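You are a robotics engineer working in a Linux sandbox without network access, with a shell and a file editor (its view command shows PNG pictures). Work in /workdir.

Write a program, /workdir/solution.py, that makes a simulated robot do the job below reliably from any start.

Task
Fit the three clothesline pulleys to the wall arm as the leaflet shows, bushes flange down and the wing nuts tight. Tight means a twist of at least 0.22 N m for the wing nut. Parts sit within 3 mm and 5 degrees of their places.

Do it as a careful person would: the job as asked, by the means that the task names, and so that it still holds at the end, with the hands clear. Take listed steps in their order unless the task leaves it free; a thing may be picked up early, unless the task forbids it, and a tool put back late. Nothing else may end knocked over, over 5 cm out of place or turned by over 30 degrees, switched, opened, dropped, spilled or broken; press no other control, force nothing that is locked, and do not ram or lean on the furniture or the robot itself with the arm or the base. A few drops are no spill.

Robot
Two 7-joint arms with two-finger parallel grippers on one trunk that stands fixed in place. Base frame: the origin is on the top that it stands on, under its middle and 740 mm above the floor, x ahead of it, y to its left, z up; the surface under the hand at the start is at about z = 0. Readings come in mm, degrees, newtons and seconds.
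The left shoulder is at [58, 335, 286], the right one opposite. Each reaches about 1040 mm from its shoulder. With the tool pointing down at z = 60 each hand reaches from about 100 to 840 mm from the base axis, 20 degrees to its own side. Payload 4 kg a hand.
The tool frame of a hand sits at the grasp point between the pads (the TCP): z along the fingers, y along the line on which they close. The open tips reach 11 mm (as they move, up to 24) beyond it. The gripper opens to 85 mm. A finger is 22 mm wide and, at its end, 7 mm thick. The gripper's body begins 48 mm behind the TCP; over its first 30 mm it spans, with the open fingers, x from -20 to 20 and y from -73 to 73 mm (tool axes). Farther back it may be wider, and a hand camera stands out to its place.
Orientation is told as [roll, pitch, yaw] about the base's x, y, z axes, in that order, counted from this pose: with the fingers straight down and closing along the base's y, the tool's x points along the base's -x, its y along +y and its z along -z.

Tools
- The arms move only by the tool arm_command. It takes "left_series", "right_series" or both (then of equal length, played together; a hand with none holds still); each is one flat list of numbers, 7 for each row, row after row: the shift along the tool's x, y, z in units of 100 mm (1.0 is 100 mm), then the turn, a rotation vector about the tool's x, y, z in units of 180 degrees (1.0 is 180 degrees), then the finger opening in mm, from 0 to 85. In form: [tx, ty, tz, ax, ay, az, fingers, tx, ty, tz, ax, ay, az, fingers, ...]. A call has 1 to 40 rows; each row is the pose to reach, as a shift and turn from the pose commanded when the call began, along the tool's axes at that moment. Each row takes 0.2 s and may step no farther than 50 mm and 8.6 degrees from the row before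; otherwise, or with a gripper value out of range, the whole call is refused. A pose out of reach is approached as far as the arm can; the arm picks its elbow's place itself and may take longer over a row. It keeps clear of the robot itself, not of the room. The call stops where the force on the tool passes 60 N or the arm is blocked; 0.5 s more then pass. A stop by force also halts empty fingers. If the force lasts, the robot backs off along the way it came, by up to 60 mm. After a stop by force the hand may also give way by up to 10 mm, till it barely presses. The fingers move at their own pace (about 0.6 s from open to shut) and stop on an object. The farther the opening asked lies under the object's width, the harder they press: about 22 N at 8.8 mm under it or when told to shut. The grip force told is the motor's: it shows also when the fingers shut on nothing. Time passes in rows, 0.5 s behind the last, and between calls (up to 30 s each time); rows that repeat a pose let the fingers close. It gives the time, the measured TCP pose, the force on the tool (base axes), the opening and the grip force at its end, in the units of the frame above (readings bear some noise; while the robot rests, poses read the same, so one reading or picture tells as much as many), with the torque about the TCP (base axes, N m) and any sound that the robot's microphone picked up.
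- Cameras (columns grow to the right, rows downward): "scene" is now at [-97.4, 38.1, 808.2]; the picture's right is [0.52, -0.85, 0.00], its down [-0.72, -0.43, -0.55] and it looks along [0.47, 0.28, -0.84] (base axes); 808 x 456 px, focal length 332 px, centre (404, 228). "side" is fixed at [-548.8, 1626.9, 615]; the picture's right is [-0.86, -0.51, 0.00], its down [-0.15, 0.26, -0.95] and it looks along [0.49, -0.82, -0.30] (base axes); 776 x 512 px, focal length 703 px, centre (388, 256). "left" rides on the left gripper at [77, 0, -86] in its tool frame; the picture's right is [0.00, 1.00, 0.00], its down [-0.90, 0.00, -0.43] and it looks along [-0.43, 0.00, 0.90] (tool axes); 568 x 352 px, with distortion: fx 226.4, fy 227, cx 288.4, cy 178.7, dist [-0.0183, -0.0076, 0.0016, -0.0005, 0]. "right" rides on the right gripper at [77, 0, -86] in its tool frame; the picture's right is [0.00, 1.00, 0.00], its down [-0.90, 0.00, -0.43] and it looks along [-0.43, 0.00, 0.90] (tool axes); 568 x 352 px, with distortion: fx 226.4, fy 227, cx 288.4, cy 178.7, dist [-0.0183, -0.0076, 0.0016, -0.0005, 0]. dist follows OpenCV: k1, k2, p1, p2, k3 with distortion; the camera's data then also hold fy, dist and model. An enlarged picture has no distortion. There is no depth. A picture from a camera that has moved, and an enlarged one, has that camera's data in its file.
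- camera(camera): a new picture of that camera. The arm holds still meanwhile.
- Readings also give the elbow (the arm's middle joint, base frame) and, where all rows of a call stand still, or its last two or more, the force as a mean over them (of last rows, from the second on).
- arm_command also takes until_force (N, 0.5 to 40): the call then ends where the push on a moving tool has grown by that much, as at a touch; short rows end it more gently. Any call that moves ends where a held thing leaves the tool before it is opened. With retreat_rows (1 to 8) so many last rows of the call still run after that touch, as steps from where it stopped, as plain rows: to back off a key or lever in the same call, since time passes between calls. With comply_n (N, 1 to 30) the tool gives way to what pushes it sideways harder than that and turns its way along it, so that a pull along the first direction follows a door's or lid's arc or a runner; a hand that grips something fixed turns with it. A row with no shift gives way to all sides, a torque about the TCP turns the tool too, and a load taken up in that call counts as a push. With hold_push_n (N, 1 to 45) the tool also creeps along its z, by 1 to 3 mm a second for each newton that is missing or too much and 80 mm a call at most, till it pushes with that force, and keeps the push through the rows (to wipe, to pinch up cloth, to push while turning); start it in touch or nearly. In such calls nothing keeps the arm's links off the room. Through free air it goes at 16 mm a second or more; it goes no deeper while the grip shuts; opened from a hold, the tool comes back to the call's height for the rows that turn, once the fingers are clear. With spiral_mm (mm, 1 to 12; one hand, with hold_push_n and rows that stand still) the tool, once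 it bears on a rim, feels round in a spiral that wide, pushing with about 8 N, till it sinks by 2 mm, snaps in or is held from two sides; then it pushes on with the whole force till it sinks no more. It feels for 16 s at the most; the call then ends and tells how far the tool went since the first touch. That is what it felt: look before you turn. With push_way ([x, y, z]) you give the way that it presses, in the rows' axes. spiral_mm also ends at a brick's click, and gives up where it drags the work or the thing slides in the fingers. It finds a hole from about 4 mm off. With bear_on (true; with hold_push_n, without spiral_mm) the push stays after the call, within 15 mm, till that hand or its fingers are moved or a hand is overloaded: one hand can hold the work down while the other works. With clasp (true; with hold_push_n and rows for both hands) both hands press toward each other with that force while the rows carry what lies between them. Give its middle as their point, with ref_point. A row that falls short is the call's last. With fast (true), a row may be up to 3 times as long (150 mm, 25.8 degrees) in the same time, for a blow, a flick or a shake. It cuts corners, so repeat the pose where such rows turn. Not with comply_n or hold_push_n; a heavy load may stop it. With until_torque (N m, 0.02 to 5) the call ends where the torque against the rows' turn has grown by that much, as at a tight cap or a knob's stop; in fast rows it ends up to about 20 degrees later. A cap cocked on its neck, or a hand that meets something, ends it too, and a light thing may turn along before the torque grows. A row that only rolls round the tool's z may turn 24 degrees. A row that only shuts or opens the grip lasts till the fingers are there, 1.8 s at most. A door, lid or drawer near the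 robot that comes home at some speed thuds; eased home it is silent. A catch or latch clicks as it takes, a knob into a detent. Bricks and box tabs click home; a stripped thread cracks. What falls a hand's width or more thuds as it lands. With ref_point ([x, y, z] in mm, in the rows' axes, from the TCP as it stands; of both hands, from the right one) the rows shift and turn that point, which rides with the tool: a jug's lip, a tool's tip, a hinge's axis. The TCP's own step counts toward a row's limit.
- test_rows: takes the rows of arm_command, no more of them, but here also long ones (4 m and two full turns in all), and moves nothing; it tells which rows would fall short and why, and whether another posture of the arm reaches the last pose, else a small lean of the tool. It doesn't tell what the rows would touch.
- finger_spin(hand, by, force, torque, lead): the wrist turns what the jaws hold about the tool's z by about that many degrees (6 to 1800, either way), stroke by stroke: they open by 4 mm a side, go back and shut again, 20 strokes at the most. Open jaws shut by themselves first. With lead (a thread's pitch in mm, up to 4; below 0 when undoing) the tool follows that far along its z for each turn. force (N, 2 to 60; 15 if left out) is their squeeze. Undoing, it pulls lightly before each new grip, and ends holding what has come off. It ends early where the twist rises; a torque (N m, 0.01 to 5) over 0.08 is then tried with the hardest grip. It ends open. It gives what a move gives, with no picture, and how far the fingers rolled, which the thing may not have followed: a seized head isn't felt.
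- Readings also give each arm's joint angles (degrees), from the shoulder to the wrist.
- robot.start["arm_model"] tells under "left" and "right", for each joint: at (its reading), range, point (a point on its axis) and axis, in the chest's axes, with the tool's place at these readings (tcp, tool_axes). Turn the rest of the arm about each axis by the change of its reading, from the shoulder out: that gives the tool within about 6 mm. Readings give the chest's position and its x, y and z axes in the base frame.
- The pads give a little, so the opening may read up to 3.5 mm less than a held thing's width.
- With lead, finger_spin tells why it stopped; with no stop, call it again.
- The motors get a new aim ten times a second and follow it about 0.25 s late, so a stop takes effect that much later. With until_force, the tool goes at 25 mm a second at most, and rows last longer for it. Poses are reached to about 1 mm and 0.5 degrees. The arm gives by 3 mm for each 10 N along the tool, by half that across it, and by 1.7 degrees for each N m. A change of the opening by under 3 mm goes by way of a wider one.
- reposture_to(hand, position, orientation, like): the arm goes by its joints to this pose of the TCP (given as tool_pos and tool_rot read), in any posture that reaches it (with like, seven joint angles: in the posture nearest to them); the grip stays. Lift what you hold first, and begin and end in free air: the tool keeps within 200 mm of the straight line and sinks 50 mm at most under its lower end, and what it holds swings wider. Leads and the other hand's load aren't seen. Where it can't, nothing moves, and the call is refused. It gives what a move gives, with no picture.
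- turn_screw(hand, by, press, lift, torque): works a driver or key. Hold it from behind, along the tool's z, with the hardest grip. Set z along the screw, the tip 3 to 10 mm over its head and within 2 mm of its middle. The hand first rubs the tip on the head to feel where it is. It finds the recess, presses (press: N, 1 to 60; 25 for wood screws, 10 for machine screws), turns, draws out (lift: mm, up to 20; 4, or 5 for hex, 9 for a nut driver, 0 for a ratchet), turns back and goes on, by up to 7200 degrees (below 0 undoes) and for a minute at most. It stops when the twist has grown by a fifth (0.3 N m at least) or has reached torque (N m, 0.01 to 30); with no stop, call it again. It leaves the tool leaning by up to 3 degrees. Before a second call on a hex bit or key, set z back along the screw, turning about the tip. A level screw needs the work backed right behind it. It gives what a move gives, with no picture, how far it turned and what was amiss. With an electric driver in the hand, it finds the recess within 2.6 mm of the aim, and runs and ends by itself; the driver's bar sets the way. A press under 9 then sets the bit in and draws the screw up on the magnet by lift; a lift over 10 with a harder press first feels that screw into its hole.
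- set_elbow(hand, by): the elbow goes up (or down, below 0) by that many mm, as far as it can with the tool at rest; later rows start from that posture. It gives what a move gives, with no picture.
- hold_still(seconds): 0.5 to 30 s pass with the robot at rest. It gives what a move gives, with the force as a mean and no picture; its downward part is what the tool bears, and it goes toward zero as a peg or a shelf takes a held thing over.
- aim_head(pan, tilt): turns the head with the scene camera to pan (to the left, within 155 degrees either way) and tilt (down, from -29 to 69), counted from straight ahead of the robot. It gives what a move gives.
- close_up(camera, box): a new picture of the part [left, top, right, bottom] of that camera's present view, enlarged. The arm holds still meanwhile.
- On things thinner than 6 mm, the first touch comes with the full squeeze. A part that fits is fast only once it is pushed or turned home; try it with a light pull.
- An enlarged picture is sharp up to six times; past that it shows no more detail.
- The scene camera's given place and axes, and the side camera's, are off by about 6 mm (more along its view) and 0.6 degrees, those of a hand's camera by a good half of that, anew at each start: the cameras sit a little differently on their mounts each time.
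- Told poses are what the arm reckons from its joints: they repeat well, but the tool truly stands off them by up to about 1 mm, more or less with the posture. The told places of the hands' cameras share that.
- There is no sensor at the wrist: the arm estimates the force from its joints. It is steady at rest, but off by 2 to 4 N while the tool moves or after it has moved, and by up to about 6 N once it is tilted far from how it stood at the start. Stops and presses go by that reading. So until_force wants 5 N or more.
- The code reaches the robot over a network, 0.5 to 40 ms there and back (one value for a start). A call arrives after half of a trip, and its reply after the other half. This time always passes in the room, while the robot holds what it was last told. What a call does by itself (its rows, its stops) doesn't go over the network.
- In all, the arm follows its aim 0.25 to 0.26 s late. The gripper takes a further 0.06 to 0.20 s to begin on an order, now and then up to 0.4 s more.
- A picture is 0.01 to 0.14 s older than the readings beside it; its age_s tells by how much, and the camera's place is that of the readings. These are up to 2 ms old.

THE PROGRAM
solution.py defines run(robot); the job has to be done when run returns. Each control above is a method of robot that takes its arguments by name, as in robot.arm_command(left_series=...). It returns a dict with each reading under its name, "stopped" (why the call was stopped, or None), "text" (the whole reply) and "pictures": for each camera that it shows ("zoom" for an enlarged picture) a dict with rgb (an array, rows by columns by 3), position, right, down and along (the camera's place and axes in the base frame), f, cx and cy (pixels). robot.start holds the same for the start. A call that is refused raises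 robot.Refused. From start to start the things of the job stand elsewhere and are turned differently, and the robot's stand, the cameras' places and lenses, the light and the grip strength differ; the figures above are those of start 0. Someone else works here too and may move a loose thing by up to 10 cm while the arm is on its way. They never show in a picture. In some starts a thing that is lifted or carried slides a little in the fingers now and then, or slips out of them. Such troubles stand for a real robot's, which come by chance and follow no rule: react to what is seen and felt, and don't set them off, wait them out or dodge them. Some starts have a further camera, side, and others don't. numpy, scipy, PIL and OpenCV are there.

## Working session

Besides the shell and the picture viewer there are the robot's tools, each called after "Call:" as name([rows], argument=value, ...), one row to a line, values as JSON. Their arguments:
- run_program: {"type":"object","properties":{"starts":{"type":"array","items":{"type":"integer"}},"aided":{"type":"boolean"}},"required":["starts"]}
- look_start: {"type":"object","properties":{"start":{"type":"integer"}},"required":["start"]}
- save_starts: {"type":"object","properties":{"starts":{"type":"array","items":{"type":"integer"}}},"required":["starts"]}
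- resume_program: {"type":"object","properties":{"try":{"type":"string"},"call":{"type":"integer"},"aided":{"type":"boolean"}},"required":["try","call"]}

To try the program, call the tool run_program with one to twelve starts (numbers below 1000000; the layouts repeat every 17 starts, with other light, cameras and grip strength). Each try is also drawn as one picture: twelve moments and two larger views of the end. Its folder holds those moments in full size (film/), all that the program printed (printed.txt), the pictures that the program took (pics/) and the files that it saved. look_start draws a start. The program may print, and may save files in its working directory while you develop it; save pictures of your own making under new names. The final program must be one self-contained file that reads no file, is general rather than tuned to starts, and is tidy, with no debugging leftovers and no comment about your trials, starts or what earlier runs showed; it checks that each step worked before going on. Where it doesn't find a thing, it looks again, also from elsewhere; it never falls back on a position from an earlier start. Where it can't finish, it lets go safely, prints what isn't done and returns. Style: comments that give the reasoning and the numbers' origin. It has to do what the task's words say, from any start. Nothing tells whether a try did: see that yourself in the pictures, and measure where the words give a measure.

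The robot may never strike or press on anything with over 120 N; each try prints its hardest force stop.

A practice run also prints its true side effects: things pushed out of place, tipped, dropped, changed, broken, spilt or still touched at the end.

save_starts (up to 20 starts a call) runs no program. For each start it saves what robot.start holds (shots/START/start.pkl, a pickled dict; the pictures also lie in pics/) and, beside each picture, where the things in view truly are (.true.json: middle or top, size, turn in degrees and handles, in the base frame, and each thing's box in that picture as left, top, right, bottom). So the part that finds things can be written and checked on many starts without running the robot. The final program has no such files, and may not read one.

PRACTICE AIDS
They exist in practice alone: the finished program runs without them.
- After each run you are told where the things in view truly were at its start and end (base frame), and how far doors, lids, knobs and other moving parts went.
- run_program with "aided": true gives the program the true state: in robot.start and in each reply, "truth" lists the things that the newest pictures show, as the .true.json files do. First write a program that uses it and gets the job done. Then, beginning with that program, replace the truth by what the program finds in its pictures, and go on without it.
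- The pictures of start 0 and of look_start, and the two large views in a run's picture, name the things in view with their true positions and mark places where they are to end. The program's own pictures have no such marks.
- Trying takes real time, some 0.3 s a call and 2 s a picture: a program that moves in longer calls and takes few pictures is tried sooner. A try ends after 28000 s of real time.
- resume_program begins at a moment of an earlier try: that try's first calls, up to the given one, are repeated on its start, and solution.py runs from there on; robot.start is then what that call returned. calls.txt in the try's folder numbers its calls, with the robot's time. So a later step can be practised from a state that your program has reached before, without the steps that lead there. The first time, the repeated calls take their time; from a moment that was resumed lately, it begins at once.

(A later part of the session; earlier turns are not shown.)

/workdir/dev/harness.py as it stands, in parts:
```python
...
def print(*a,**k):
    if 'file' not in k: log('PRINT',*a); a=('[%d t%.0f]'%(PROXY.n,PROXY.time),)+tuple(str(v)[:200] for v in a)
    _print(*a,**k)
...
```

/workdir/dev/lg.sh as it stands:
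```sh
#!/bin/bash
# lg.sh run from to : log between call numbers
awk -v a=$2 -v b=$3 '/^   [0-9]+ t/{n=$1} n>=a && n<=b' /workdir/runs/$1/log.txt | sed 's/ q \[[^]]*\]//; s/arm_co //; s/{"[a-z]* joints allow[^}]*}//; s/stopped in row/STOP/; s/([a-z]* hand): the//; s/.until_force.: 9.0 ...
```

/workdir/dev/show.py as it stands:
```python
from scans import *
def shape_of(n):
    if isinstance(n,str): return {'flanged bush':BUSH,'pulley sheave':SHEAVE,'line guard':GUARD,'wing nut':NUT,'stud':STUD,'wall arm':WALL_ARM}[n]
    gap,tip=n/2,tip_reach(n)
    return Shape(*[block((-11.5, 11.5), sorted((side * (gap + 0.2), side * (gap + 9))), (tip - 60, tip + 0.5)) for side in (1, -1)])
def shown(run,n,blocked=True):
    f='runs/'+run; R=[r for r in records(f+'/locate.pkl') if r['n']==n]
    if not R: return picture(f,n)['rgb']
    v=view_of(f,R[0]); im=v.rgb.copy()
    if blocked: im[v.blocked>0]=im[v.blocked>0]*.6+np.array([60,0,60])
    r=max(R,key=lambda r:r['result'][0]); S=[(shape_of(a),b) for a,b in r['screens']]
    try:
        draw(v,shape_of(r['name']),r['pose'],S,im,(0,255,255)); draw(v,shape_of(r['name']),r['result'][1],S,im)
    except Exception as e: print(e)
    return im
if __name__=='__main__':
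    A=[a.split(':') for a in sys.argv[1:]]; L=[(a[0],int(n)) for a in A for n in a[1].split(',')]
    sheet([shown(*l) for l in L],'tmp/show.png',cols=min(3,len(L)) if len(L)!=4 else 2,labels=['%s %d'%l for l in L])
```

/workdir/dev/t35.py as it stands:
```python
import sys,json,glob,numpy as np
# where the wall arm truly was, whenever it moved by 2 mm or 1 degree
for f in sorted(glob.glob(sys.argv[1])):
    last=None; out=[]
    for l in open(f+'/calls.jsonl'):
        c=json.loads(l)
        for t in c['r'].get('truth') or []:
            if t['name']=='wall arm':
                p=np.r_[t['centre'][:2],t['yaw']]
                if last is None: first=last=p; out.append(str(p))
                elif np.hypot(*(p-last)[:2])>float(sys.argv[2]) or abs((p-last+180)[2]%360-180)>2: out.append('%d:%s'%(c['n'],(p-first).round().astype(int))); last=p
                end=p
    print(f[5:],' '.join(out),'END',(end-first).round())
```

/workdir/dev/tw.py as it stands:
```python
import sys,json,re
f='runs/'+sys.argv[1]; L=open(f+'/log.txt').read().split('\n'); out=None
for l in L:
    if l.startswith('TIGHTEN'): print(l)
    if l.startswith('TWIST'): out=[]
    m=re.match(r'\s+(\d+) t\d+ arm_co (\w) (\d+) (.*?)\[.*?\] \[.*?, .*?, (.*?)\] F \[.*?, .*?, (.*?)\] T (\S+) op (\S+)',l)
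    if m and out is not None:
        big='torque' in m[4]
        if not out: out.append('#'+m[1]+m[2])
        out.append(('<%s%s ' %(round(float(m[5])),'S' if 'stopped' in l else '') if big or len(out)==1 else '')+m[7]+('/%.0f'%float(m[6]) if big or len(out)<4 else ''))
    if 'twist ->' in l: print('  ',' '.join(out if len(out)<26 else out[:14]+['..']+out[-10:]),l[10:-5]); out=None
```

View /workdir/tmp/leaf.png

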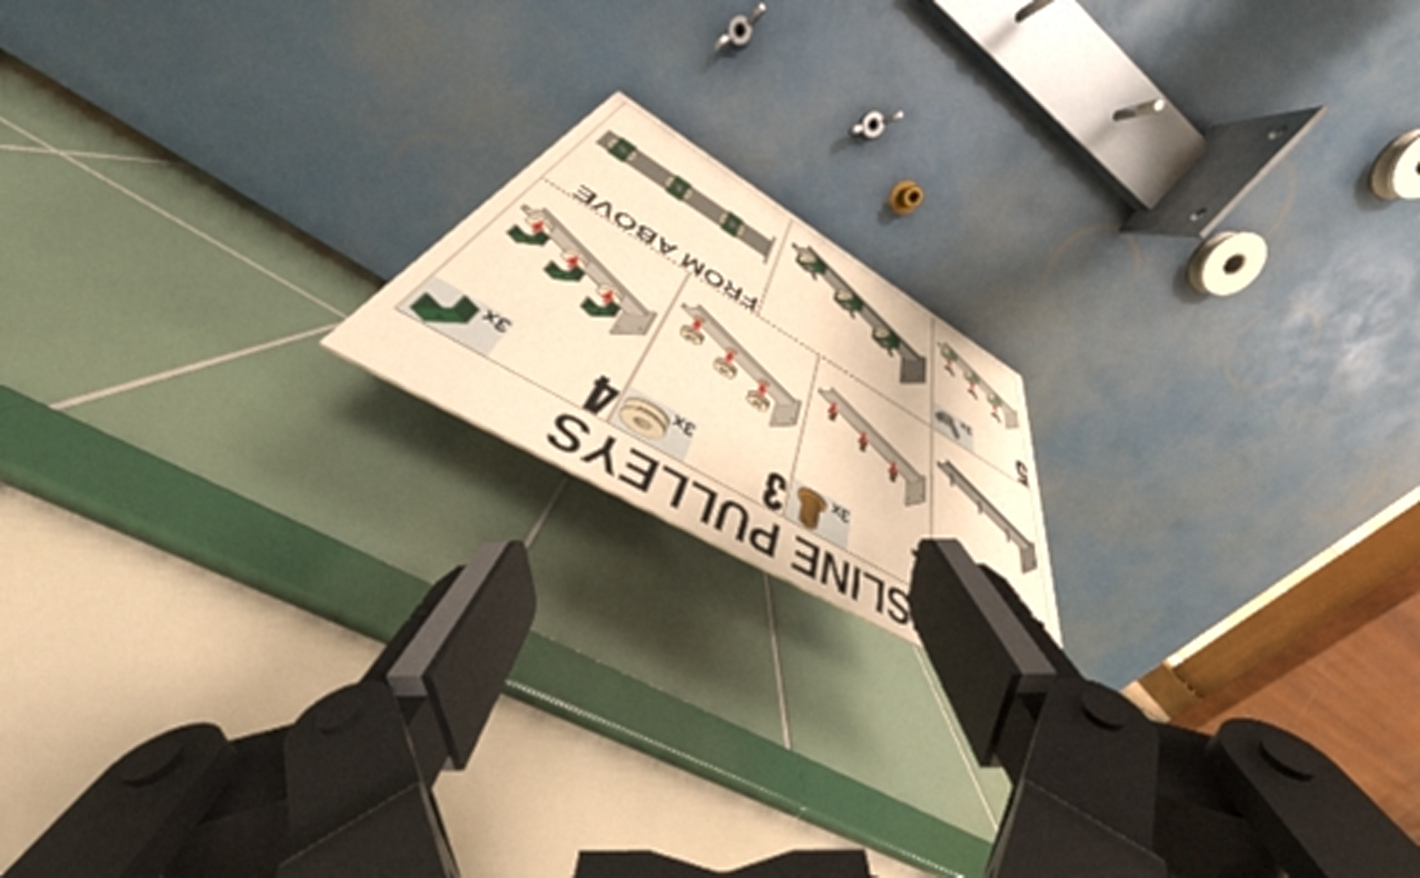

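Call:
run_program(starts=[34,35,38,39,40,43,44,46,47,48,49,50], aided=true)

```text
start 34: the program ran to its end; ended at 1147 s after 695 calls; force stops 0; side effects: none; picture: runs/020_start34/film.png
truly, at the start (base frame, mm): wall arm middle [347.0, 150.0, 40.0], turned -85.0 degrees; flanged bush middle [230.0, 282.0, 12.0], turned 63.0 degrees; pulley sheave middle [348.0, 453.0, 9.0], turned -9.0 degrees; line guard middle [187.0, -103.0, 18.0], turned 0.0 degrees; flanged bush middle [142.0, 301.0, 12.0], turned 128.0 degrees; pulley sheave middle [193.0, 619.0, 9.0], turned 165.0 degrees; line guard middle [596.0, -91.0, 18.0], turned -62.0 degrees; flanged bush middle [507.0, 620.0, 12.0], turned 145.0 degrees; pulley sheave middle [386.0, 561.0, 9.0], turned -45.0 degrees; line guard middle [273.0, -241.0, 18.0], turned 129.0 degrees; wing nut middle [195.0, -216.0, 11.0], turned 161.0 degrees; wing nut middle [457.0, -3.0, 11.0], turned 179.0 degrees; wing nut middle [418.0, -70.0, 11.0], turned -129.0 degrees; leaflet middle [616.0, 226.0, 133.0], turned -91.0 degrees
truly, at the end (base frame, mm): wall arm middle [348.0, 153.0, 40.0], turned -85.0 degrees; flanged bush middle [350.0, 131.0, 28.0], turned 69.0 degrees; pulley sheave middle [359.0, 25.0, 28.0], turned -158.0 degrees; line guard middle [341.0, 235.0, 27.0], turned 95.0 degrees; flanged bush middle [341.0, 235.0, 28.0], turned 134.0 degrees; pulley sheave middle [350.0, 131.0, 28.0], turned 22.0 degrees; line guard middle [350.0, 130.0, 27.0], turned -85.0 degrees; flanged bush middle [359.0, 26.0, 28.0], turned 61.0 degrees; pulley sheave middle [341.0, 235.0, 28.0], turned -153.0 degrees; line guard middle [359.0, 26.0, 27.0], turned 95.0 degrees; wing nut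 middle [340.0, 236.0, 56.0], turned -112.0 degrees; wing nut middle [359.0, 26.0, 56.0], turned 155.0 degrees; wing nut middle [350.0, 131.0, 56.0], turned -155.0 degrees; leaflet middle [616.0, 226.0, 133.0], turned -91.0 degrees
[175 t272] Trying anew: the fingers did not close on the sheave.
[695 t1147] All three pulleys are fitted and tight.
[695 t1147] end real 2324 cpu 123

start 35: the program ran to its end; ended at 1107 s after 666 calls; force stops 0; side effects: none; picture: runs/020_start35/film.png
truly, at the start (base frame, mm): wall arm middle [317.0, 191.0, 40.0], turned -91.0 degrees; flanged bush middle [484.0, 553.0, 12.0], turned -94.0 degrees; pulley sheave middle [221.0, 177.0, 9.0], turned 179.0 degrees; line guard middle [479.0, -209.0, 18.0], turned -160.0 degrees; flanged bush middle [242.0, 552.0, 12.0], turned -28.0 degrees; pulley sheave middle [433.0, 212.0, 9.0], turned -19.0 degrees; line guard middle [279.0, -55.0, 18.0], turned -86.0 degrees; flanged bush middle [289.0, 410.0, 12.0], turned -80.0 degrees; pulley sheave middle [171.0, 364.0, 9.0], turned -78.0 degrees; line guard middle [388.0, -145.0, 18.0], turned -36.0 degrees; wing nut middle [266.0, -234.0, 11.0], turned -136.0 degrees; wing nut middle [430.0, 129.0, 11.0], turned 32.0 degrees; wing nut middle [247.0, -108.0, 11.0], turned -76.0 degrees; leaflet middle [590.0, 256.0, 133.0], turned -86.0 degrees
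truly, at the end (base frame, mm): wall arm middle [317.0, 192.0, 40.0], turned -91.0 degrees; flanged bush middle [317.0, 169.0, 28.0], turned 154.0 degrees; pulley sheave middle [319.0, 274.0, 28.0], turned 147.0 degrees; line guard middle [318.0, 275.0, 27.0], turned -92.0 degrees; flanged bush middle [316.0, 64.0, 28.0], turned -147.0 degrees; pulley sheave middle [316.0, 65.0, 28.0], turned -82.0 degrees; line guard middle [315.0, 65.0, 27.0], turned -91.0 degrees; flanged bush middle [318.0, 274.0, 28.0], turned -143.0 degrees; pulley sheave middle [317.0, 169.0, 28.0], turned -126.0 degrees; line guard middle [317.0, 170.0, 27.0], turned 89.0 degrees; wing nut middle [318.0, 274.0, 56.0], turned -62.0 degrees; wing nut middle [315.0, 64.0, 56.0], turned 78.0 degrees; wing nut middle [317.0, 169.0, 56.0], turned -63.0 degrees
[666 t1108] All three pulleys are fitted and tight.
[666 t1108] end real 2240 cpu 117

start 38: the program ran to its end; ended at 1265 s after 727 calls; force stops 0; side effects: none; picture: runs/020_start38/film.png
truly, at the start (base frame, mm): wall arm middle [331.0, 335.0, 40.0], turned 131.0 degrees; flanged bush middle [606.0, 276.0, 12.0], turned 176.0 degrees; pulley sheave middle [439.0, 519.0, 9.0], turned -153.0 degrees; line guard middle [30.0, 118.0, 18.0], turned 13.0 degrees; flanged bush middle [255.0, 87.0, 12.0], turned 173.0 degrees; pulley sheave middle [370.0, 136.0, 9.0], turned 42.0 degrees; line guard middle [139.0, 178.0, 18.0], turned 143.0 degrees; flanged bush middle [505.0, 318.0, 12.0], turned -49.0 degrees; pulley sheave middle [654.0, 219.0, 9.0], turned 46.0 degrees; line guard middle [507.0, 132.0, 18.0], turned 142.0 degrees; wing nut middle [-74.0, -143.0, 11.0], turned 10.0 degrees; wing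 nut middle [42.0, -210.0, 11.0], turned -5.0 degrees; wing nut middle [213.0, 124.0, 11.0], turned -12.0 degrees; leaflet middle [508.0, -84.0, 133.0], turned -135.0 degrees
truly, at the end (base frame, mm): wall arm middle [369.0, 341.0, 40.0], turned 131.0 degrees; flanged bush middle [423.0, 279.0, 28.0], turned -155.0 degrees; pulley sheave middle [353.0, 358.0, 28.0], turned 101.0 degrees; line guard middle [353.0, 359.0, 27.0], turned -48.0 degrees; flanged bush middle [353.0, 358.0, 28.0], turned 137.0 degrees; pulley sheave middle [423.0, 279.0, 28.0], turned 70.0 degrees; line guard middle [284.0, 436.0, 27.0], turned 131.0 degrees; flanged bush middle [284.0, 436.0, 28.0], turned -57.0 degrees; pulley sheave middle [283.0, 436.0, 28.0], turned 37.0 degrees; line guard middle [423.0, 280.0, 27.0], turned 131.0 degrees; wing nut middle [354.0, 358.0, 56.0], turned 148.0 degrees; wing nut middle [284.0, 437.0, 56.0], turned -93.0 degrees; wing nut middle [423.0, 279.0, 56.0], turned 51.0 degrees; leaflet middle [508.0, -84.0, 133.0], turned -135.0 degrees
[727 t1265] All three pulleys are fitted and tight.
[727 t1265] end real 2540 cpu 144

start 39: the program ran to its end; ended at 1229 s after 734 calls; force stops 0; side effects: none; picture: runs/020_start39/film.png
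truly, at the start (base frame, mm): wall arm middle [186.0, 176.0, 40.0], turned 172.0 degrees; flanged bush middle [61.0, 435.0, 12.0], turned -14.0 degrees; pulley sheave middle [467.0, 531.0, 9.0], turned 135.0 degrees; line guard middle [196.0, 49.0, 18.0], turned 139.0 degrees; flanged bush middle [324.0, 391.0, 12.0], turned -12.0 degrees; pulley sheave middle [355.0, 295.0, 9.0], turned -174.0 degrees; line guard middle [446.0, -192.0, 18.0], turned -51.0 degrees; flanged bush middle [210.0, 464.0, 12.0], turned -72.0 degrees; pulley sheave middle [217.0, 331.0, 9.0], turned 23.0 degrees; line guard middle [114.0, -222.0, 18.0], turned -143.0 degrees; wing nut middle [306.0, -145.0, 11.0], turned 20.0 degrees; wing nut middle [394.0, 92.0, 11.0], turned 139.0 degrees; wing nut middle [202.0, -106.0, 11.0], turned -104.0 degrees; leaflet middle [552.0, 110.0, 133.0], turned -84.0 degrees
truly, at the end (base frame, mm): wall arm middle [176.0, 136.0, 40.0], turned 171.0 degrees; flanged bush middle [51.0, 156.0, 28.0], turned -81.0 degrees; pulley sheave middle [258.0, 122.0, 28.0], turned 108.0 degrees; line guard middle [50.0, 156.0, 27.0], turned 170.0 degrees; flanged bush middle [258.0, 123.0, 28.0], turned -141.0 degrees; pulley sheave middle [50.0, 156.0, 28.0], turned -150.0 degrees; line guard middle [154.0, 139.0, 27.0], turned -9.0 degrees; flanged bush middle [154.0, 139.0, 28.0], turned -126.0 degrees; pulley sheave middle [154.0, 139.0, 28.0], turned -41.0 degrees; line guard middle [258.0, 123.0, 27.0], turned 171.0 degrees; wing nut middle [50.0, 156.0, 56.0], turned 110.0 degrees; wing nut middle [154.0, 139.0, 56.0], turned 155.0 degrees; wing nut middle [258.0, 123.0, 56.0], turned -176.0 degrees; leaflet middle [552.0, 110.0, 133.0], turned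 -84.0 degrees
[58 t82] Trying anew: the wall arm is not where it was.
[734 t1229] All three pulleys are fitted and tight.
[734 t1229] end real 2566 cpu 129

start 40: the program ran to its end; ended at 1111 s after 661 calls; force stops 0; side effects: none; picture: runs/020_start40/film.png
truly, at the start (base frame, mm): wall arm middle [381.0, 145.0, 40.0], turned -87.0 degrees; flanged bush middle [396.0, 451.0, 12.0], turned -22.0 degrees; pulley sheave middle [478.0, 455.0, 9.0], turned 42.0 degrees; line guard middle [165.0, -76.0, 18.0], turned 145.0 degrees; flanged bush middle [198.0, 406.0, 12.0], turned 50.0 degrees; pulley sheave middle [263.0, 262.0, 9.0], turned -83.0 degrees; line guard middle [183.0, -231.0, 18.0], turned -136.0 degrees; flanged bush middle [255.0, 433.0, 12.0], turned 134.0 degrees; pulley sheave middle [315.0, 568.0, 9.0], turned 33.0 degrees; line guard middle [420.0, -103.0, 18.0], turned 110.0 degrees; wing nut middle [244.0, 31.0, 11.0], turned -27.0 degrees; wing nut middle [403.0, -286.0, 11.0], turned -62.0 degrees; wing nut middle [427.0, -217.0, 11.0], turned -18.0 degrees; leaflet middle [587.0, 166.0, 133.0], turned -84.0 degrees
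truly, at the end (base frame, mm): wall arm middle [383.0, 144.0, 40.0], turned -87.0 degrees; flanged bush middle [384.0, 121.0, 28.0], turned -82.0 degrees; pulley sheave middle [390.0, 16.0, 28.0], turned -102.0 degrees; line guard middle [384.0, 121.0, 27.0], turned -87.0 degrees; flanged bush middle [379.0, 226.0, 28.0], turned 55.0 degrees; pulley sheave middle [385.0, 122.0, 28.0], turned -124.0 degrees; line guard middle [390.0, 17.0, 27.0], turned -87.0 degrees; flanged bush middle [390.0, 16.0, 28.0], turned 129.0 degrees; pulley sheave middle [379.0, 226.0, 28.0], turned 24.0 degrees; line guard middle [379.0, 226.0, 27.0], turned 93.0 degrees; wing nut middle [379.0, 226.0, 56.0], turned -61.0 degrees; wing nut middle [384.0, 121.0, 56.0], turned -12.0 degrees; wing nut middle [390.0, 16.0, 56.0], turned -28.0 degrees; leaflet middle [587.0, 166.0, 133.0], turned -84.0 degrees
[70 t116] Trying anew: the fingers did not close on the bush.
[661 t1111] All three pulleys are fitted and tight.
[661 t1111] end real 2243 cpu 125

start 43: the program ran to its end; ended at 1219 s after 742 calls; force stops 0; side effects: none; picture: runs/020_start43/film.png
truly, at the start (base frame, mm): wall arm middle [285.0, 180.0, 40.0], turned -91.0 degrees; flanged bush middle [433.0, 467.0, 12.0], turned -101.0 degrees; pulley sheave middle [418.0, 229.0, 9.0], turned -114.0 degrees; line guard middle [132.0, 55.0, 18.0], turned 64.0 degrees; flanged bush middle [132.0, 256.0, 12.0], turned 89.0 degrees; pulley sheave middle [313.0, 416.0, 9.0], turned -171.0 degrees; line guard middle [392.0, 63.0, 18.0], turned 139.0 degrees; flanged bush middle [379.0, 161.0, 12.0], turned -3.0 degrees; pulley sheave middle [97.0, 428.0, 9.0], turned 37.0 degrees; line guard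 middle [81.0, -105.0, 18.0], turned 19.0 degrees; wing nut middle [509.0, -187.0, 11.0], turned -42.0 degrees; wing nut middle [385.0, -157.0, 11.0], turned -132.0 degrees; wing nut middle [243.0, -101.0, 11.0], turned -9.0 degrees; leaflet middle [569.0, 150.0, 133.0], turned -90.0 degrees
truly, at the end (base frame, mm): wall arm middle [285.0, 180.0, 40.0], turned -91.0 degrees; flanged bush middle [284.0, 157.0, 28.0], turned 153.0 degrees; pulley sheave middle [286.0, 263.0, 28.0], turned -72.0 degrees; line guard middle [285.0, 263.0, 27.0], turned 89.0 degrees; flanged bush middle [285.0, 263.0, 28.0], turned 99.0 degrees; pulley sheave middle [285.0, 157.0, 28.0], turned 53.0 degrees; line guard middle [285.0, 157.0, 27.0], turned -90.0 degrees; flanged bush middle [284.0, 52.0, 28.0], turned -47.0 degrees; pulley sheave middle [284.0, 52.0, 28.0], turned 157.0 degrees; line guard middle [284.0, 53.0, 27.0], turned 89.0 degrees; wing nut middle [285.0, 158.0, 56.0], turned 0.0 degrees; wing nut middle [283.0, 53.0, 56.0], turned -108.0 degrees; wing nut middle [286.0, 263.0, 56.0], turned -48.0 degrees; leaflet middle [569.0, 150.0, 133.0], turned -90.0 degrees
[107 t165] Trying anew: the bush has left the right hand.
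[144 t222] Trying anew: the fingers did not close on the sheave.
[221 t353] Trying anew: the sheave has left the left hand.
[274 t440] Trying anew: no posture with a free way to it reaches the place.
[742 t1219] All three pulleys are fitted and tight.
[742 t1219] end real 2382 cpu 130

start 44: the program ran to its end; ended at 1169 s after 684 calls; force stops 0; side effects: none; picture: runs/020_start44/film.png
truly, at the start (base frame, mm): wall arm middle [325.0, 285.0, 40.0], turned 178.0 degrees; flanged bush middle [202.0, 389.0, 12.0], turned -173.0 degrees; pulley sheave middle [321.0, 118.0, 9.0], turned 34.0 degrees; line guard middle [273.0, -40.0, 18.0], turned -173.0 degrees; flanged bush middle [446.0, 538.0, 12.0], turned -174.0 degrees; pulley sheave middle [233.0, 487.0, 9.0], turned -176.0 degrees; line guard middle [432.0, -192.0, 18.0], turned 148.0 degrees; flanged bush middle [102.0, 466.0, 12.0], turned 31.0 degrees; pulley sheave middle [132.0, 556.0, 9.0], turned -104.0 degrees; line guard middle [444.0, -53.0, 18.0], turned -11.0 degrees; wing nut middle [308.0, -189.0, 11.0], turned 155.0 degrees; wing nut middle [407.0, 54.0, 11.0], turned 148.0 degrees; wing nut middle [204.0, -240.0, 11.0], turned 47.0 degrees; leaflet middle [605.0, 301.0, 133.0], turned -89.0 degrees
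truly, at the end (base frame, mm): wall arm middle [324.0, 250.0, 40.0], turned 178.0 degrees; flanged bush middle [197.0, 253.0, 28.0], turned -174.0 degrees; pulley sheave middle [197.0, 253.0, 28.0], turned 91.0 degrees; line guard middle [407.0, 248.0, 27.0], turned 178.0 degrees; flanged bush middle [407.0, 248.0, 28.0], turned 155.0 degrees; pulley sheave middle [302.0, 251.0, 28.0], turned 140.0 degrees; line guard middle [302.0, 251.0, 27.0], turned 178.0 degrees; flanged bush middle [302.0, 251.0, 28.0], turned 31.0 degrees; pulley sheave middle [407.0, 248.0, 28.0], turned -170.0 degrees; line guard middle [197.0, 253.0, 27.0], turned 178.0 degrees; wing nut middle [302.0, 250.0, 56.0], turned 127.0 degrees; wing nut middle [197.0, 253.0, 56.0], turned 117.0 degrees; wing nut middle [407.0, 248.0, 56.0], turned 115.0 degrees; leaflet middle [605.0, 301.0, 133.0], turned -89.0 degrees
[684 t1169] All three pulleys are fitted and tight.
[684 t1169] end real 2411 cpu 127

start 46: the program ran to its end; ended at 1172 s after 702 calls; force stops 0; side effects: none; picture: runs/020_start46/film.png
truly, at the start (base frame, mm): wall arm middle [228.0, 118.0, 40.0], turned 17.0 degrees; flanged bush middle [348.0, 525.0, 12.0], turned 4.0 degrees; pulley sheave middle [213.0, 576.0, 9.0], turned -4.0 degrees; line guard middle [363.0, -30.0, 18.0], turned 31.0 degrees; flanged bush middle [272.0, 255.0, 12.0], turned -56.0 degrees; pulley sheave middle [544.0, 562.0, 9.0], turned -72.0 degrees; line guard middle [574.0, -193.0, 18.0], turned 102.0 degrees; flanged bush middle [450.0, 305.0, 12.0], turned 68.0 degrees; pulley sheave middle [199.0, 317.0, 9.0], turned 24.0 degrees; line guard middle [454.0, -39.0, 18.0], turned 92.0 degrees; wing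 nut middle [118.0, -90.0, 11.0], turned -25.0 degrees; wing nut middle [396.0, -106.0, 11.0], turned 121.0 degrees; wing nut middle [480.0, 27.0, 11.0], turned -67.0 degrees; leaflet middle [619.0, 200.0, 133.0], turned -90.0 degrees
truly, at the end (base frame, mm): wall arm middle [229.0, 119.0, 40.0], turned 17.0 degrees; flanged bush middle [250.0, 125.0, 28.0], turned -170.0 degrees; pulley sheave middle [250.0, 125.0, 28.0], turned 25.0 degrees; line guard middle [351.0, 157.0, 27.0], turned 17.0 degrees; flanged bush middle [150.0, 94.0, 28.0], turned -56.0 degrees; pulley sheave middle [351.0, 157.0, 28.0], turned -177.0 degrees; line guard middle [251.0, 126.0, 27.0], turned -163.0 degrees; flanged bush middle [351.0, 157.0, 28.0], turned 14.0 degrees; pulley sheave middle [150.0, 94.0, 28.0], turned 8.0 degrees; line guard middle [150.0, 94.0, 27.0], turned -163.0 degrees; wing nut middle [150.0, 94.0, 56.0], turned -88.0 degrees; wing nut middle [250.0, 125.0, 56.0], turned 152.0 degrees; wing nut middle [351.0, 156.0, 56.0], turned -75.0 degrees
[68 t104] Trying anew: the fingers did not close on the bush.
[702 t1172] All three pulleys are fitted and tight.
[702 t1172] end real 2405 cpu 128

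start 47: the program ran to its end; ended at 1263 s after 725 calls; force stops 0; side effects: none; picture: runs/020_start47/film.png
truly, at the start (base frame, mm): wall arm middle [283.0, 130.0, 40.0], turned -89.0 degrees; flanged bush middle [92.0, 229.0, 12.0], turned -122.0 degrees; pulley sheave middle [152.0, 306.0, 9.0], turned 92.0 degrees; line guard middle [403.0, 68.0, 18.0], turned 87.0 degrees; flanged bush middle [54.0, 460.0, 12.0], turned 89.0 degrees; pulley sheave middle [105.0, 61.0, 9.0], turned -52.0 degrees; line guard middle [452.0, -179.0, 18.0], turned -116.0 degrees; flanged bush middle [401.0, 498.0, 12.0], turned -147.0 degrees; pulley sheave middle [414.0, 308.0, 9.0], turned -105.0 degrees; line guard middle [46.0, -101.0, 18.0], turned -18.0 degrees; wing nut middle [587.0, -221.0, 11.0], turned -16.0 degrees; wing nut middle [386.0, -86.0, 11.0], turned 145.0 degrees; wing nut middle [334.0, -238.0, 11.0], turned 144.0 degrees; leaflet middle [569.0, 100.0, 133.0], turned -90.0 degrees
truly, at the end (base frame, mm): wall arm middle [282.0, 129.0, 40.0], turned -89.0 degrees; flanged bush middle [280.0, 211.0, 28.0], turned -175.0 degrees; pulley sheave middle [280.0, 211.0, 28.0], turned 93.0 degrees; line guard middle [282.0, 107.0, 27.0], turned 91.0 degrees; flanged bush middle [282.0, 106.0, 28.0], turned 62.0 degrees; pulley sheave middle [283.0, 1.0, 28.0], turned 19.0 degrees; line guard middle [280.0, 211.0, 27.0], turned 91.0 degrees; flanged bush middle [284.0, 1.0, 28.0], turned 62.0 degrees; pulley sheave middle [282.0, 106.0, 28.0], turned -160.0 degrees; line guard middle [284.0, 1.0, 27.0], turned -89.0 degrees; wing nut middle [284.0, 2.0, 56.0], turned -119.0 degrees; wing nut middle [280.0, 212.0, 56.0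], turned -151.0 degrees; wing nut middle [282.0, 107.0, 56.0], turned 151.0 degrees; leaflet middle [569.0, 100.0, 133.0], turned -90.0 degrees
[135 t229] Trying anew: the sheave has left the left hand.
[725 t1263] All three pulleys are fitted and tight.
[725 t1263] end real 2540 cpu 139

start 48: the program ran to its end; ended at 1330 s after 899 calls; force stops 0; side effects: none; picture: runs/020_start48/film.png
truly, at the start (base frame, mm): wall arm middle [173.0, 121.0, 40.0], turned -88.0 degrees; flanged bush middle [412.0, 305.0, 12.0], turned -175.0 degrees; pulley sheave middle [365.0, 95.0, 9.0], turned -180.0 degrees; line guard middle [144.0, -234.0, 18.0], turned 47.0 degrees; flanged bush middle [280.0, 468.0, 12.0], turned -59.0 degrees; pulley sheave middle [222.0, 385.0, 9.0], turned 76.0 degrees; line guard middle [438.0, 6.0, 18.0], turned 5.0 degrees; flanged bush middle [287.0, 268.0, 12.0], turned 176.0 degrees; pulley sheave middle [332.0, 404.0, 9.0], turned 1.0 degrees; line guard middle [372.0, 171.0, 18.0], turned 1.0 degrees; wing nut middle [552.0, -165.0, 11.0], turned 62.0 degrees; wing nut middle [72.0, -85.0, 11.0], turned 154.0 degrees; wing nut middle [326.0, -54.0, 11.0], turned -166.0 degrees; leaflet middle [569.0, 150.0, 133.0], turned -90.0 degrees
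truly, at the end (base frame, mm): wall arm middle [174.0, 122.0, 40.0], turned -89.0 degrees; flanged bush middle [174.0, 99.0, 28.0], turned -97.0 degrees; pulley sheave middle [177.0, -6.0, 28.0], turned 117.0 degrees; line guard middle [177.0, -5.0, 27.0], turned 92.0 degrees; flanged bush middle [177.0, -6.0, 28.0], turned 168.0 degrees; pulley sheave middle [172.0, 204.0, 28.0], turned 48.0 degrees; line guard middle [175.0, 99.0, 27.0], turned -89.0 degrees; flanged bush middle [172.0, 204.0, 28.0], turned -153.0 degrees; pulley sheave middle [174.0, 99.0, 28.0], turned -57.0 degrees; line guard middle [172.0, 204.0, 27.0], turned 91.0 degrees; wing nut middle [174.0, 99.0, 56.0], turned 47.0 degrees; wing nut middle [177.0, -6.0, 56.0], turned 179.0 degrees; wing nut middle [172.0, 204.0, 56.0], turned -88.0 degrees
[899 t1330] All three pulleys are fitted and tight.
[899 t1330] end real 2703 cpu 136

start 49: the program ran to its end; ended at 1154 s after 684 calls; force stops 0; side effects: none; picture: runs/020_start49/film.png
truly, at the start (base frame, mm): wall arm middle [179.0, 195.0, 40.0], turned -169.0 degrees; flanged bush middle [450.0, 222.0, 12.0], turned 34.0 degrees; pulley sheave middle [394.0, 355.0, 9.0], turned 2.0 degrees; line guard middle [227.0, -10.0, 18.0], turned 127.0 degrees; flanged bush middle [152.0, 321.0, 12.0], turned -159.0 degrees; pulley sheave middle [487.0, 394.0, 9.0], turned 49.0 degrees; line guard middle [246.0, -131.0, 18.0], turned -155.0 degrees; flanged bush middle [401.0, 67.0, 12.0], turned 50.0 degrees; pulley sheave middle [405.0, 558.0, 9.0], turned -111.0 degrees; line guard middle [544.0, -212.0, 18.0], turned 15.0 degrees; wing nut middle [366.0, -288.0, 11.0], turned -130.0 degrees; wing nut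 middle [386.0, -47.0, 11.0], turned -17.0 degrees; wing nut middle [250.0, -304.0, 11.0], turned -158.0 degrees; leaflet middle [607.0, 93.0, 133.0], turned -90.0 degrees
truly, at the end (base frame, mm): wall arm middle [178.0, 197.0, 40.0], turned -170.0 degrees; flanged bush middle [156.0, 193.0, 28.0], turned 51.0 degrees; pulley sheave middle [52.0, 174.0, 28.0], turned 114.0 degrees; line guard middle [53.0, 175.0, 27.0], turned -170.0 degrees; flanged bush middle [53.0, 174.0, 28.0], turned -179.0 degrees; pulley sheave middle [258.0, 211.0, 28.0], turned 3.0 degrees; line guard middle [259.0, 211.0, 27.0], turned 10.0 degrees; flanged bush middle [259.0, 210.0, 28.0], turned -15.0 degrees; pulley sheave middle [156.0, 192.0, 28.0], turned -158.0 degrees; line guard middle [156.0, 193.0, 27.0], turned 10.0 degrees; wing nut middle [156.0, 193.0, 56.0], turned -82.0 degrees; wing nut middle [52.0, 175.0, 56.0], turned 38.0 degrees; wing nut middle [259.0, 211.0, 56.0], turned -97.0 degrees
[215 t349] Trying anew: the guard is no longer there.
[684 t1154] All three pulleys are fitted and tight.
[684 t1154] end real 2271 cpu 124

start 50: the program ran to its end; ended at 1164 s after 704 calls; force stops 0; side effects: none; picture: runs/020_start50/film.png
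truly, at the start (base frame, mm): wall arm middle [337.0, 263.0, 40.0], turned -178.0 degrees; flanged bush middle [430.0, 546.0, 12.0], turned -52.0 degrees; pulley sheave middle [285.0, 567.0, 9.0], turned -135.0 degrees; line guard middle [107.0, 157.0, 18.0], turned 60.0 degrees; flanged bush middle [167.0, 652.0, 12.0], turned 45.0 degrees; pulley sheave middle [435.0, 423.0, 9.0], turned -161.0 degrees; line guard middle [408.0, 75.0, 18.0], turned -100.0 degrees; flanged bush middle [365.0, 466.0, 12.0], turned 115.0 degrees; pulley sheave middle [228.0, 434.0, 9.0], turned 36.0 degrees; line guard middle [310.0, -132.0, 18.0], turned 128.0 degrees; wing nut middle [212.0, -36.0, 11.0], turned 35.0 degrees; wing nut middle [118.0, 248.0, 11.0], turned 28.0 degrees; wing nut middle [278.0, 66.0, 11.0], turned 46.0 degrees; leaflet middle [622.0, 241.0, 133.0], turned -90.0 degrees
truly, at the end (base frame, mm): wall arm middle [338.0, 266.0, 40.0], turned -179.0 degrees; flanged bush middle [210.0, 263.0, 28.0], turned 129.0 degrees; pulley sheave middle [315.0, 264.0, 28.0], turned -90.0 degrees; line guard middle [211.0, 263.0, 27.0], turned 1.0 degrees; flanged bush middle [315.0, 265.0, 28.0], turned -28.0 degrees; pulley sheave middle [420.0, 267.0, 28.0], turned -173.0 degrees; line guard middle [421.0, 266.0, 27.0], turned -179.0 degrees; flanged bush middle [420.0, 267.0, 28.0], turned 57.0 degrees; pulley sheave middle [210.0, 263.0, 28.0], turned 20.0 degrees; line guard middle [316.0, 265.0, 27.0], turned -179.0 degrees; wing nut middle [420.0, 267.0, 56.0], turned 75.0 degrees; wing nut middle [210.0, 264.0, 56.0], turned 75.0 degrees; wing nut middle [315.0, 265.0, 56.0], turned -15.0 degrees
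[157 t247] Trying anew: no posture with a free way to it reaches the place.
[249 t396] Trying anew: no posture with a free way to it reaches the place.
[704 t1164] All three pulleys are fitted and tight.
[704 t1164] end real 2371 cpu 119
```

```bash
cd /workdir && python3 dev/t35.py 'runs/020_*' 3; for r in runs/020_*; do echo -n "$r: "; grep "twist ->" $r/log.txt | sed 's/.*(\(.*\)).*/\1/' | awk -F', ' '{ n++; if ($2>0.4) printf "%s[%s/%s n%d] ", m, $1,$2,n; if ($2>0.4) {m="";n=0} else if ($2>0.15||$2<-0.15) m=m sprintf("%s ",$2) } END{print ""}'; done; dev/lg.sh 020_start39 12 16 200; dev/lg.sh 020_start39 52 64 200 | grep -v clue
```

```text
020_start34 [347. 150. -85.] 574:[1 3 0] END [1. 3. 0.]
020_start35 [317. 191. -91.] END [0. 1. 0.]
020_start38 [331. 335. 131.] 261:[29 10  0] 270:[18 28  0] 279:[36  7  1] END [38.  6.  0.]
020_start39 [186. 176. 172.] 303:[-10 -42   0] END [-10. -40.  -1.]
020_start40 [381. 145. -87.] 509:[ 3 -2  0] END [ 2. -1.  0.]
020_start43 [285. 180. -91.] END [0. 0. 0.]
020_start44 [325. 285. 178.] 257:[  0 -39   1] 541:[ -1 -36   0] END [ -1. -35.   0.]
020_start46 [228. 118.  17.] END [1. 1. 0.]
020_start47 [283. 130. -89.] END [-1. -1.  0.]
020_start48 [173. 121. -88.] END [ 1.  1. -1.]
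020_start49 [ 179.  195. -169.] END [-1.  2. -1.]
020_start50 [ 337.  263. -178.] 700:[ 1  3 -1] END [ 1.  3. -1.]
runs/020_start34: 0.32 [37.85/0.55 n13] [161.59/0.49 n12] [58.71/0.77 n13] 
runs/020_start35: 0.24 [49.12/0.59 n13] [62.88/0.48 n13] [127.12/0.68 n12] 
runs/020_start38: 0.31 [46.39/0.77 n13] [117.68/0.60 n12] 0.24 [43.75/0.57 n13] 
runs/020_start39: [62.43/0.66 n13] [138.20/0.73 n12] [210.34/0.55 n12] 
runs/020_start40: [130.15/0.77 n12] [66.07/0.66 n13] 0.18 [140.43/0.50 n12] 
runs/020_start43: [63.76/0.71 n13] [133.90/0.66 n12] 0.29 [43.50/0.67 n13] 
runs/020_start44: [94.55/0.72 n13] 0.27 [52.49/0.73 n13] [126.04/0.73 n12] 
runs/020_start46: 0.33 [37.49/0.67 n13] [49.93/0.67 n13] [55.16/0.44 n13] 
runs/020_start47: [63.57/0.68 n13] 0.32 [45.75/0.64 n13] [77.06/0.60 n13] 
runs/020_start48: [104.66/0.62 n16] [104.36/0.69 n17] [182.42/0.70 n12] 
runs/020_start49: [94.81/0.63 n13] [124.74/0.72 n12] [65.34/0.77 n13] 
runs/020_start50: [64.10/0.67 n13] [152.78/0.71 n12] [79.89/0.67 n13] 
 12 t22 repost l 0 [313.4,211.9,380.3] [-0.2,0.0,94.8] F [-1.4,0.1,-2.4] T -0.03 op 85.2 
 travel -> stance(left [314. 212. 380. 180. 0. -85.] q[25. -5. 0. 98. -0. 87. 60.] cost 95.5) 0.0s
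 find_decks -> ((0.96559685,[215.58 170.1 0. 0. 0. -8. ]),(0.3254497,[367.5 267.56 0. 0. 0. -20.5 ])) 1.2s
 locate wall arm 0.48 [197. 173.8 -0.1 -0. 0. -8.4] moved [ 3.6 0.4 -0.1] true [186.0,176.0] z0.0 yaw 172.0 tilt 0 0.1s
 locate wall arm 0.59 [202.5 173. -0.1 0. -0. 171.9] moved [ 4.2 0.5 -0.1] true [186.0,176.0] z0.0 yaw 172.0 tilt 0 0.0s
STEP at call 14 real 43 cpu 9 [0,0,0] [array([0.,0.,0.]),array([0.,0.,0.])] loose 0
SEARCH bush
TRAVEL 470 stances 
 15 t30 repost l 0 [240.1,115.8,380.3] [0.0,0.0,10.0] F [-0.3,0.3,-0.2] T -0.01 op 85.2 
 travel -> stance(left [ 240. 116. 380. -180. 0. -170.] q[ 50. -5. -0. 98. -0. 87. 120.] cost 0.0) 0.0s
SCAN left
 52 t75 l 20 {f} [326.4,391.1,30.3] [0.0,-5.0,-149.9] F [0.0,0.7,0.9] T 0.02 op 29.6 
 53 t76 l 1 [326.4,391.1,30.4] [-0.1,-5.0,-149.9] F [-1.1,0.6,0.7] T 0.05 op 14.8 
 54 t78 l 8 [326.5,391.7,126.7] [-0.1,-5.0,-149.9] F [-2.0,2.0,-0.1] T -0.16 op 14.8 
MOUNT left 0
TRAVEL 54 stances
 55 t81 repost l 0 [267.4,202.4,126.5] [0.0,-5.1,111.8] F [-0.4,1.8,-0.3] T 0.02 op 14.8 
 travel -> stance(left [285. 160. 46. 180. 5. -68.] q[ 35. 13. -0. 134. 4. 38. 29.] cost 5.9) 0.0s
 locate wall arm 0.36 [202.6 173.6 -0.3 -0. -0. 171.5] moved [ 0.1 0.8 -0.3] true [186.0,176.0] z0.0 yaw 172.0 tilt 0 0.1s
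 locate stud 0.14 [271.7 159.7 -0. 0. -0. 171.9] moved [-12.4 -1.7 -0. ] true [186.0,176.0] z0.0 yaw 172.0 tilt 0 0.1s
PRINT Trying anew: the wall arm is not where it was.
STEP at call 58 real 174 cpu 23 [0,0,0] [array([ 3.8,3.5,-4.3]),array([0.,0.,0.])] loose 11
MEASURE_WALL_ARM
TRAVEL 311 stances 
 59 t86 repost l 0 [314.2,212.0,220.2] [-0.1,0.2,94.9] F [-2.3,0.7,-0.7] T -0.09 op 14.8 
 travel -> stance(left [314. 212. 220. 180. 0. -85.] q[ 25. 3. -0. 121. 0. 56. 60.] cost 99.5) 0.0s
 find_decks -> ((0.935596,[205.34 172.61 0. 0. 0. -9. ]),(0.20988585,[325.45 140.79 0. 0. 0. -22. ])) 1.1s
 locate wall arm 0.48 [185.3 176.1 -0.5 -0. -0. -8.4] moved [ 2.2 0.2 -0.5] true [186.0,176.0] z0.0 yaw 172.0 tilt 0 0.1s
 locate wall arm 0.69 [188.6 175.6 -0.9 0. 0. 171.6] moved [ 0.5 0. -0.9] true [186.0,176.0] z0.0 yaw 172.0 tilt 0 0.0s
STEP at call 61 real 185 cpu 26 [0,0,0] [array([ 3.8,3.5,-4.3]),array([0.,0.,0.])] loose 11
PUT_DOWN left
TRAVEL 20 stances
 62 t91 repost l 0 [277.7,76.4,125.9] [0.0,-4.9,60.2] F [-1.6,0.7,-0.7] T -0.03 op 14.8 
 travel -> stance(left [ 278. 76. 30. -180. 5. -120.] q[ 54. 21. 0. 121. 7. 41. 61.] cost 0.0) 0.0s
SCAN left
```

```bash
cd /workdir && python3 dev/tw.py 020_start48 | cut -c1-260; for x in "34 170 176" "40 65 71" "46 63 69"; do set -- $x; echo "=== $1"; dev/lg.sh 020_start$1 $2 $3 200 | grep -v "clue"; done
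```

```text
TIGHTEN 0
   #304r <17 0.24/10 <167 0.21/8 0.16/1  (210.00, 0.05)
   #312r <9 0.09/8 <-90S -0.02/1 0.01/8 -0.03 0.14 0.2 0.23 0.13 0.13 0.12 0.13 0.15 0.22 0.27 0.38 0.28  (135.21, 0.10)
   #333r <-126 0.25/8 <167 0.1/8 0.16/0  (67.26, -0.06)
   #341r <-13 0.17/8 <167 0.18/7 0.24/0  (179.97, -0.06)
   #349r <-13 0.2/7 <167 0.26/8 0.19/1  (180.08, 0.07)
   #357r <-13 0.18/8 <-92S 0.11/1 0.13/8 0.12 0.22 0.18 0.1 0.23 0.22 0.17 0.21 0.22 0.17 0.27 0.34 0.27  (115.84, 0.07)
   #378r <-128 0.18/8 <167 0.16/9 0.14/1  (65.63, 0.02)
   #386r <-13 0.33/8 <167 0.32/7 0.29/0  (180.06, 0.03)
   #394r <-13 0.01/8 <-29S 0.19/0 0.22/7 0.09 0.23 0.24 0.17 0.27 0.07 0.3 0.22 0.18 0.12 0.12 0.19 0.16  (52.24, 0.03)
   #415r <-65 0.2/9 <167 0.17/7 0.17/-0  (127.99, 0.00)
   #423r <-12 0.15/8 <168 0.1/7 0.11/0  (180.36, -0.01)
   #431r <-13 0.1/8 <-69S 0.05/0 0.08/8 0.15 0.13 0.13 0.25 0.23 0.3 0.39 0.37 0.28 0.27 0.11 0.3 0.23  (92.30, 0.07)
   #452r <-105 0.23/8 <167 0.31/8 0.22/1  (88.30, 0.09)
   #460r <-13 0.25/9 <167 0.12/8 0.05/0  (179.92, 0.07)
   #468r <-13 0.17/9 <167 0.21/8 0.13/0  (180.10, 0.08)
   #476r <-13 0.28/9 <-102S -0.18/2 -0.11/10 0.41 0.68 0.55 0.73 0.76 0.14  (104.66, 0.62)
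TIGHTEN 1
   #522r <-28 0.14/12 <-122S 0.23/1 0.23/10 0.22 0.27 0.23 0.07 0.08 0.14 0.28 0.36 0.17 0.27 0.24 0.42 0.36  (130.51, 0.06)
   #543r <-137 0.14/10 <122 0.12/9 0.07/0  (101.27, 0.05)
   #551r <-58 -0.02/10 <-96S 0.21/2 0.24/10 0.2 0.26 0.17 0.27 0.2 0.18 0.19 0.08 0.22 0.19 0.25 0.23 0.19  (73.67, 0.04)
   #572r <-130 0.31/9 <122 0.3/10 0.34/0  (107.21, -0.04)
   #580r <-58 0.13/11 <179S 0.09/0 0.08/9 0.2 0.18 0.18 0.22 0.25 0.24 0.29 0.26 0.12 0.2 0.26 0.43 0.39  (158.19, 0.04)
   #601r <-37 0.08/9 <-131S 0.19/1 0.19/10 0.05 0.07 0.37 0.38 0.35 0.05 0.25 0.22 0.27 0.22 0.29 0.3 0.25  (130.23, 0.05)
   #622r <-166 0.21/12 <122 0.4/11 0.39/0  (71.74, 0.01)
   #630r <-58 0.15/9 <-89S 0.1/0 0.09/9 0.16 0.21 0.27 0.27 0.17 0.16 0.2 0.2 0.3 0.29 0.07 0.16 0.13  (66.57, 0.03)
   #651r <-124 0.12/11 <122 0.34/9 0.25/0  (113.88, 0.09)
   #659r <-58 0.2/10 <122 0.19/9 0.14/-0  (179.66, 0.05)
   #667r <-58 0.12/8 <129S 0.18/2 0.15/11 0.27 0.2 0.08 0.11  (182.32, -0.03)
   #679r <-60 0.32/9 <122 0.24/10 0.13/0  (178.29, 0.11)
   #687r <-58 0.3/10 <122 0.31/9 0.32/1  (180.40, -0.01)
   #695r <-58 0.2/10 <122 0.34/10 0.25/2  (180.11, 0.09)
   #703r <-58 0.07/12 <-75S 0.22/1 0.22/10 0.24 0.23 0.25 0.31 0.29 0.4 0.17 0.22 0.27 0.26 0.2 0.19 0.15  (52.92, 0.04)
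   #724r <-110 0.18/9 <122 0.38/8 0.37/0  (127.80, 0.01)
   #732r <-58 0.23/11 <-138S 0.12/2 0.22/10 0.5 0.49 0.43 0.78 0.66 0.47 0.75 0.83 0.14  (104.36, 0.69)
TIGHTEN 2
   #785l <122 0.14/9 <-29 -0.1/10 -0.09/1  (151.31, -0.01)
   #793l <152 0.13/9 <-28 0.08/9 0.06/-1  (180.29, 0.02)
   #801l <152 0.14/9 <-28 0.01/11 0.02/0  (180.35, -0.01)
   #809l <152 0.12/10 <-29 0.11/10 0.04/1  (180.43, 0.07)
   #817l <151 -0.08/8 <-29 0.03/8 0.0/-1  (180.05, 0.03)
   #825l <152 0.13/10 <-29 0.0/11 -0.03/1  (180.34, 0.03)
   #833l <152 0.07/10 <-28 0.27/11 0.21/1  (180.12, 0.06)
   #841l <152 0.13/10 <-29 -0.01/10 -0.01/0  (180.29, 0.00)
   #849l <152 -0.14/13 <6S -0.07/1 -0.02/12 0.03 -0.04 0.01 -0.03 0.03 0.09 0.05 0.04 0.05 0.13 0.12 0.09 0.05  (181.40, 0.04)
   #870l <150 -0.01/9 <-29 0.11/11 0.06/1  (179.12, 0.05)
   #878l <151 -0.04/8 <-29 -0.01/9 -0.09/-0  (180.27, 0.08)
   #886l <151 0.18/10 <-13S -0.03/1 0.01/14 0.36 0.5 0.5 0.46 0.51 0.61 -0.09  (182.42, 0.70)
=== 34
 170 t265 repost l 0 [344.3,452.0,114.2] [0.1,0.1,129.2] F [1.0,0.6,-0.6] T -0.02 op 61.6 
 travel -> stance(left [ 344. 452. 23. -180. 0. -51.] q[-23. 19. 0. 128. 0. 34. 74.] cost 0.9) 0.0s
 locate pulley sheave 0.87 [347.7 454. 0.2 0. -0.1 2.7] moved [3.3 1.9 0.2] true [348.0,453.0] z0.0 yaw -9.0 tilt 0 0.1s
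 identify -> sheave[348. 454. 0. 3.] tilt 0 0.1s
SCAN left
 174 t271 l 20 {f} [347.9,454.2,22.4] [0.1,0.1,122.8] F [0.1,2.1,0.3] T 0.13 op 61.6 
 175 t272 l 1 [348.0,454.1,24.0] [0.0,0.1,122.8] F [0.4,1.8,3.3] T 0.09 op 0.0 
LOSE sheave[348. 454. 0. 3.] tilt 0
PRINT Trying anew: the fingers did not close on the sheave.
 176 t273 l 1 [347.8,454.0,22.1] [0.1,0.0,122.8] F [0.6,1.4,-0.6] T 0.12 op 61.6 
=== 40
 65 t109 repost l 0 [253.0,425.2,119.9] [-0.1,-10.0,-176.6] F [1.3,-0.9,0.2] T 0.05 op 28.8 
 travel -> stance(left [253. 426. 31. 180. 10. 3.] q[-22. 14. 0. 135. 5. 41. 15.] cost 1.0) 0.0s
 locate flanged bush 0.91 [255.9 432. 0.1 0.1 0.1 -2.2] moved [3.6 6.4 0.1] true [255.0,433.0] z0.0 yaw 134.0 tilt 0 0.1s
 identify -> bush[256. 432. 0. -2.] tilt 0 0.1s
SCAN left
 69 t115 l 20 {f} [256.5,432.2,30.8] [-0.2,-10.0,-167.3] F [0.4,0.1,1.8] T 0.05 op 28.8 
 70 t116 l 1 [256.5,432.2,30.8] [-0.2,-10.0,-167.3] F [0.0,-0.5,2.0] T 0.1 op 0.0 
LOSE bush[256. 432. 0. -2.] tilt 0
PRINT Trying anew: the fingers did not close on the bush.
 71 t117 l 1 [256.5,432.3,30.7] [-0.2,-10.0,-167.3] F [0.3,-0.6,1.6] T 0.11 op 28.8 
=== 46
 locate flanged bush 0.84 [345.8 525.6 0.1 -0.1 -0. 2.7] moved [-1.6 -3.4 0.1] true [348.0,525.0] z0.0 yaw 4.0 tilt 0 0.1s
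 identify -> bush[346. 526. 0. 3.] tilt 0 0.1s
SCAN left
 locate pulley sheave 0.08 [-15.5 642.7 0.1 0. 0. -0. ] moved [-8. 17.8 0.1] true [213.0,576.0] z0.0 yaw -4.0 tilt 0 0.1s
 identify -> None 0.1s
 67 t103 l 20 {f} [345.1,525.6,29.3] [-0.2,-0.1,-147.1] F [0.4,0.1,1.8] T 0.12 op 28.9 
 68 t104 l 1 [345.5,525.8,29.3] [-0.2,-0.1,-147.5] F [-0.2,-0.8,0.0] T 0.1 op 0.0 
LOSE bush[346. 526. 0. 3.] tilt 0
PRINT Trying anew: the fingers did not close on the bush.
 69 t105 l 1 [345.5,525.8,29.2] [-0.2,-0.1,-147.5] F [-0.5,-0.7,0.8] T 0.1 op 28.9 
```

```bash
cd /workdir && python3 dev/show.py 020_start39:14,61; cat > dev/t36.py <<'E'
import sys,json,glob,numpy as np
# jumps of parts that lie on the table and are far from both hands' grip
for f in sorted(glob.glob(sys.argv[1])):
    last={}; out=[]
    for l in open(f+'/calls.jsonl'):
        c=json.loads(l); tr=c['r'].get('truth') or []
        if not out and tr and 0: print(tr[0])
        for t in tr:
            k=t.get('id') or t['name']
    print(f, list(tr[0].keys()) if tr else None); break
E
python3 dev/t36.py 'runs/020_*'; for x in "34 176 190" "40 71 84" "46 69 84"; do set -- $x; echo "=== $1"; dev/lg.sh 020_start$1 $2 $3 200 | grep "locate"; done
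```

```text
runs/020_start34 ['name', 'centre', 'size', 'yaw', 'tilt', 'foot_top_z']
=== 34
 locate pulley sheave 0.87 [321. 380.4 0.1 0.1 -0. -0.1] moved [2.6 1.1 0.1] true [318.0,380.0] z0.0 yaw -10.0 tilt 0 0.1s
 locate pulley sheave 0.89 [318.4 380.9 0.2 0.1 0.1 3.4] moved [-2.5 0.5 0.2] true [318.0,380.0] z0.0 yaw -10.0 tilt 0 0.1s
=== 40
 locate flanged bush 0.83 [263.3 366.7 -0. -0.1 0. 2.3] moved [ 2.4 3.9 -0. ] true [264.0,368.0] z0.0 yaw 138.0 tilt 0 0.1s
 locate flanged bush 0.89 [264.6 367.1 0.1 0.1 0.1 -2.5] moved [1.2 0.5 0.1] true [264.0,368.0] z0.0 yaw 138.0 tilt 0 0.1s
=== 46
 locate flanged bush 0.88 [278.9 521.5 0. -0. -0. 1.9] moved [-2.7 6.2 0. ] true [279.0,521.0] z0.0 yaw 8.0 tilt 0 0.1s
 locate flanged bush 0.86 [277.3 521.1 0.2 0. -0.1 2.5] moved [-1.7 -0.4 0.2] true [279.0,521.0] z0.0 yaw 8.0 tilt 0 0.1s
```

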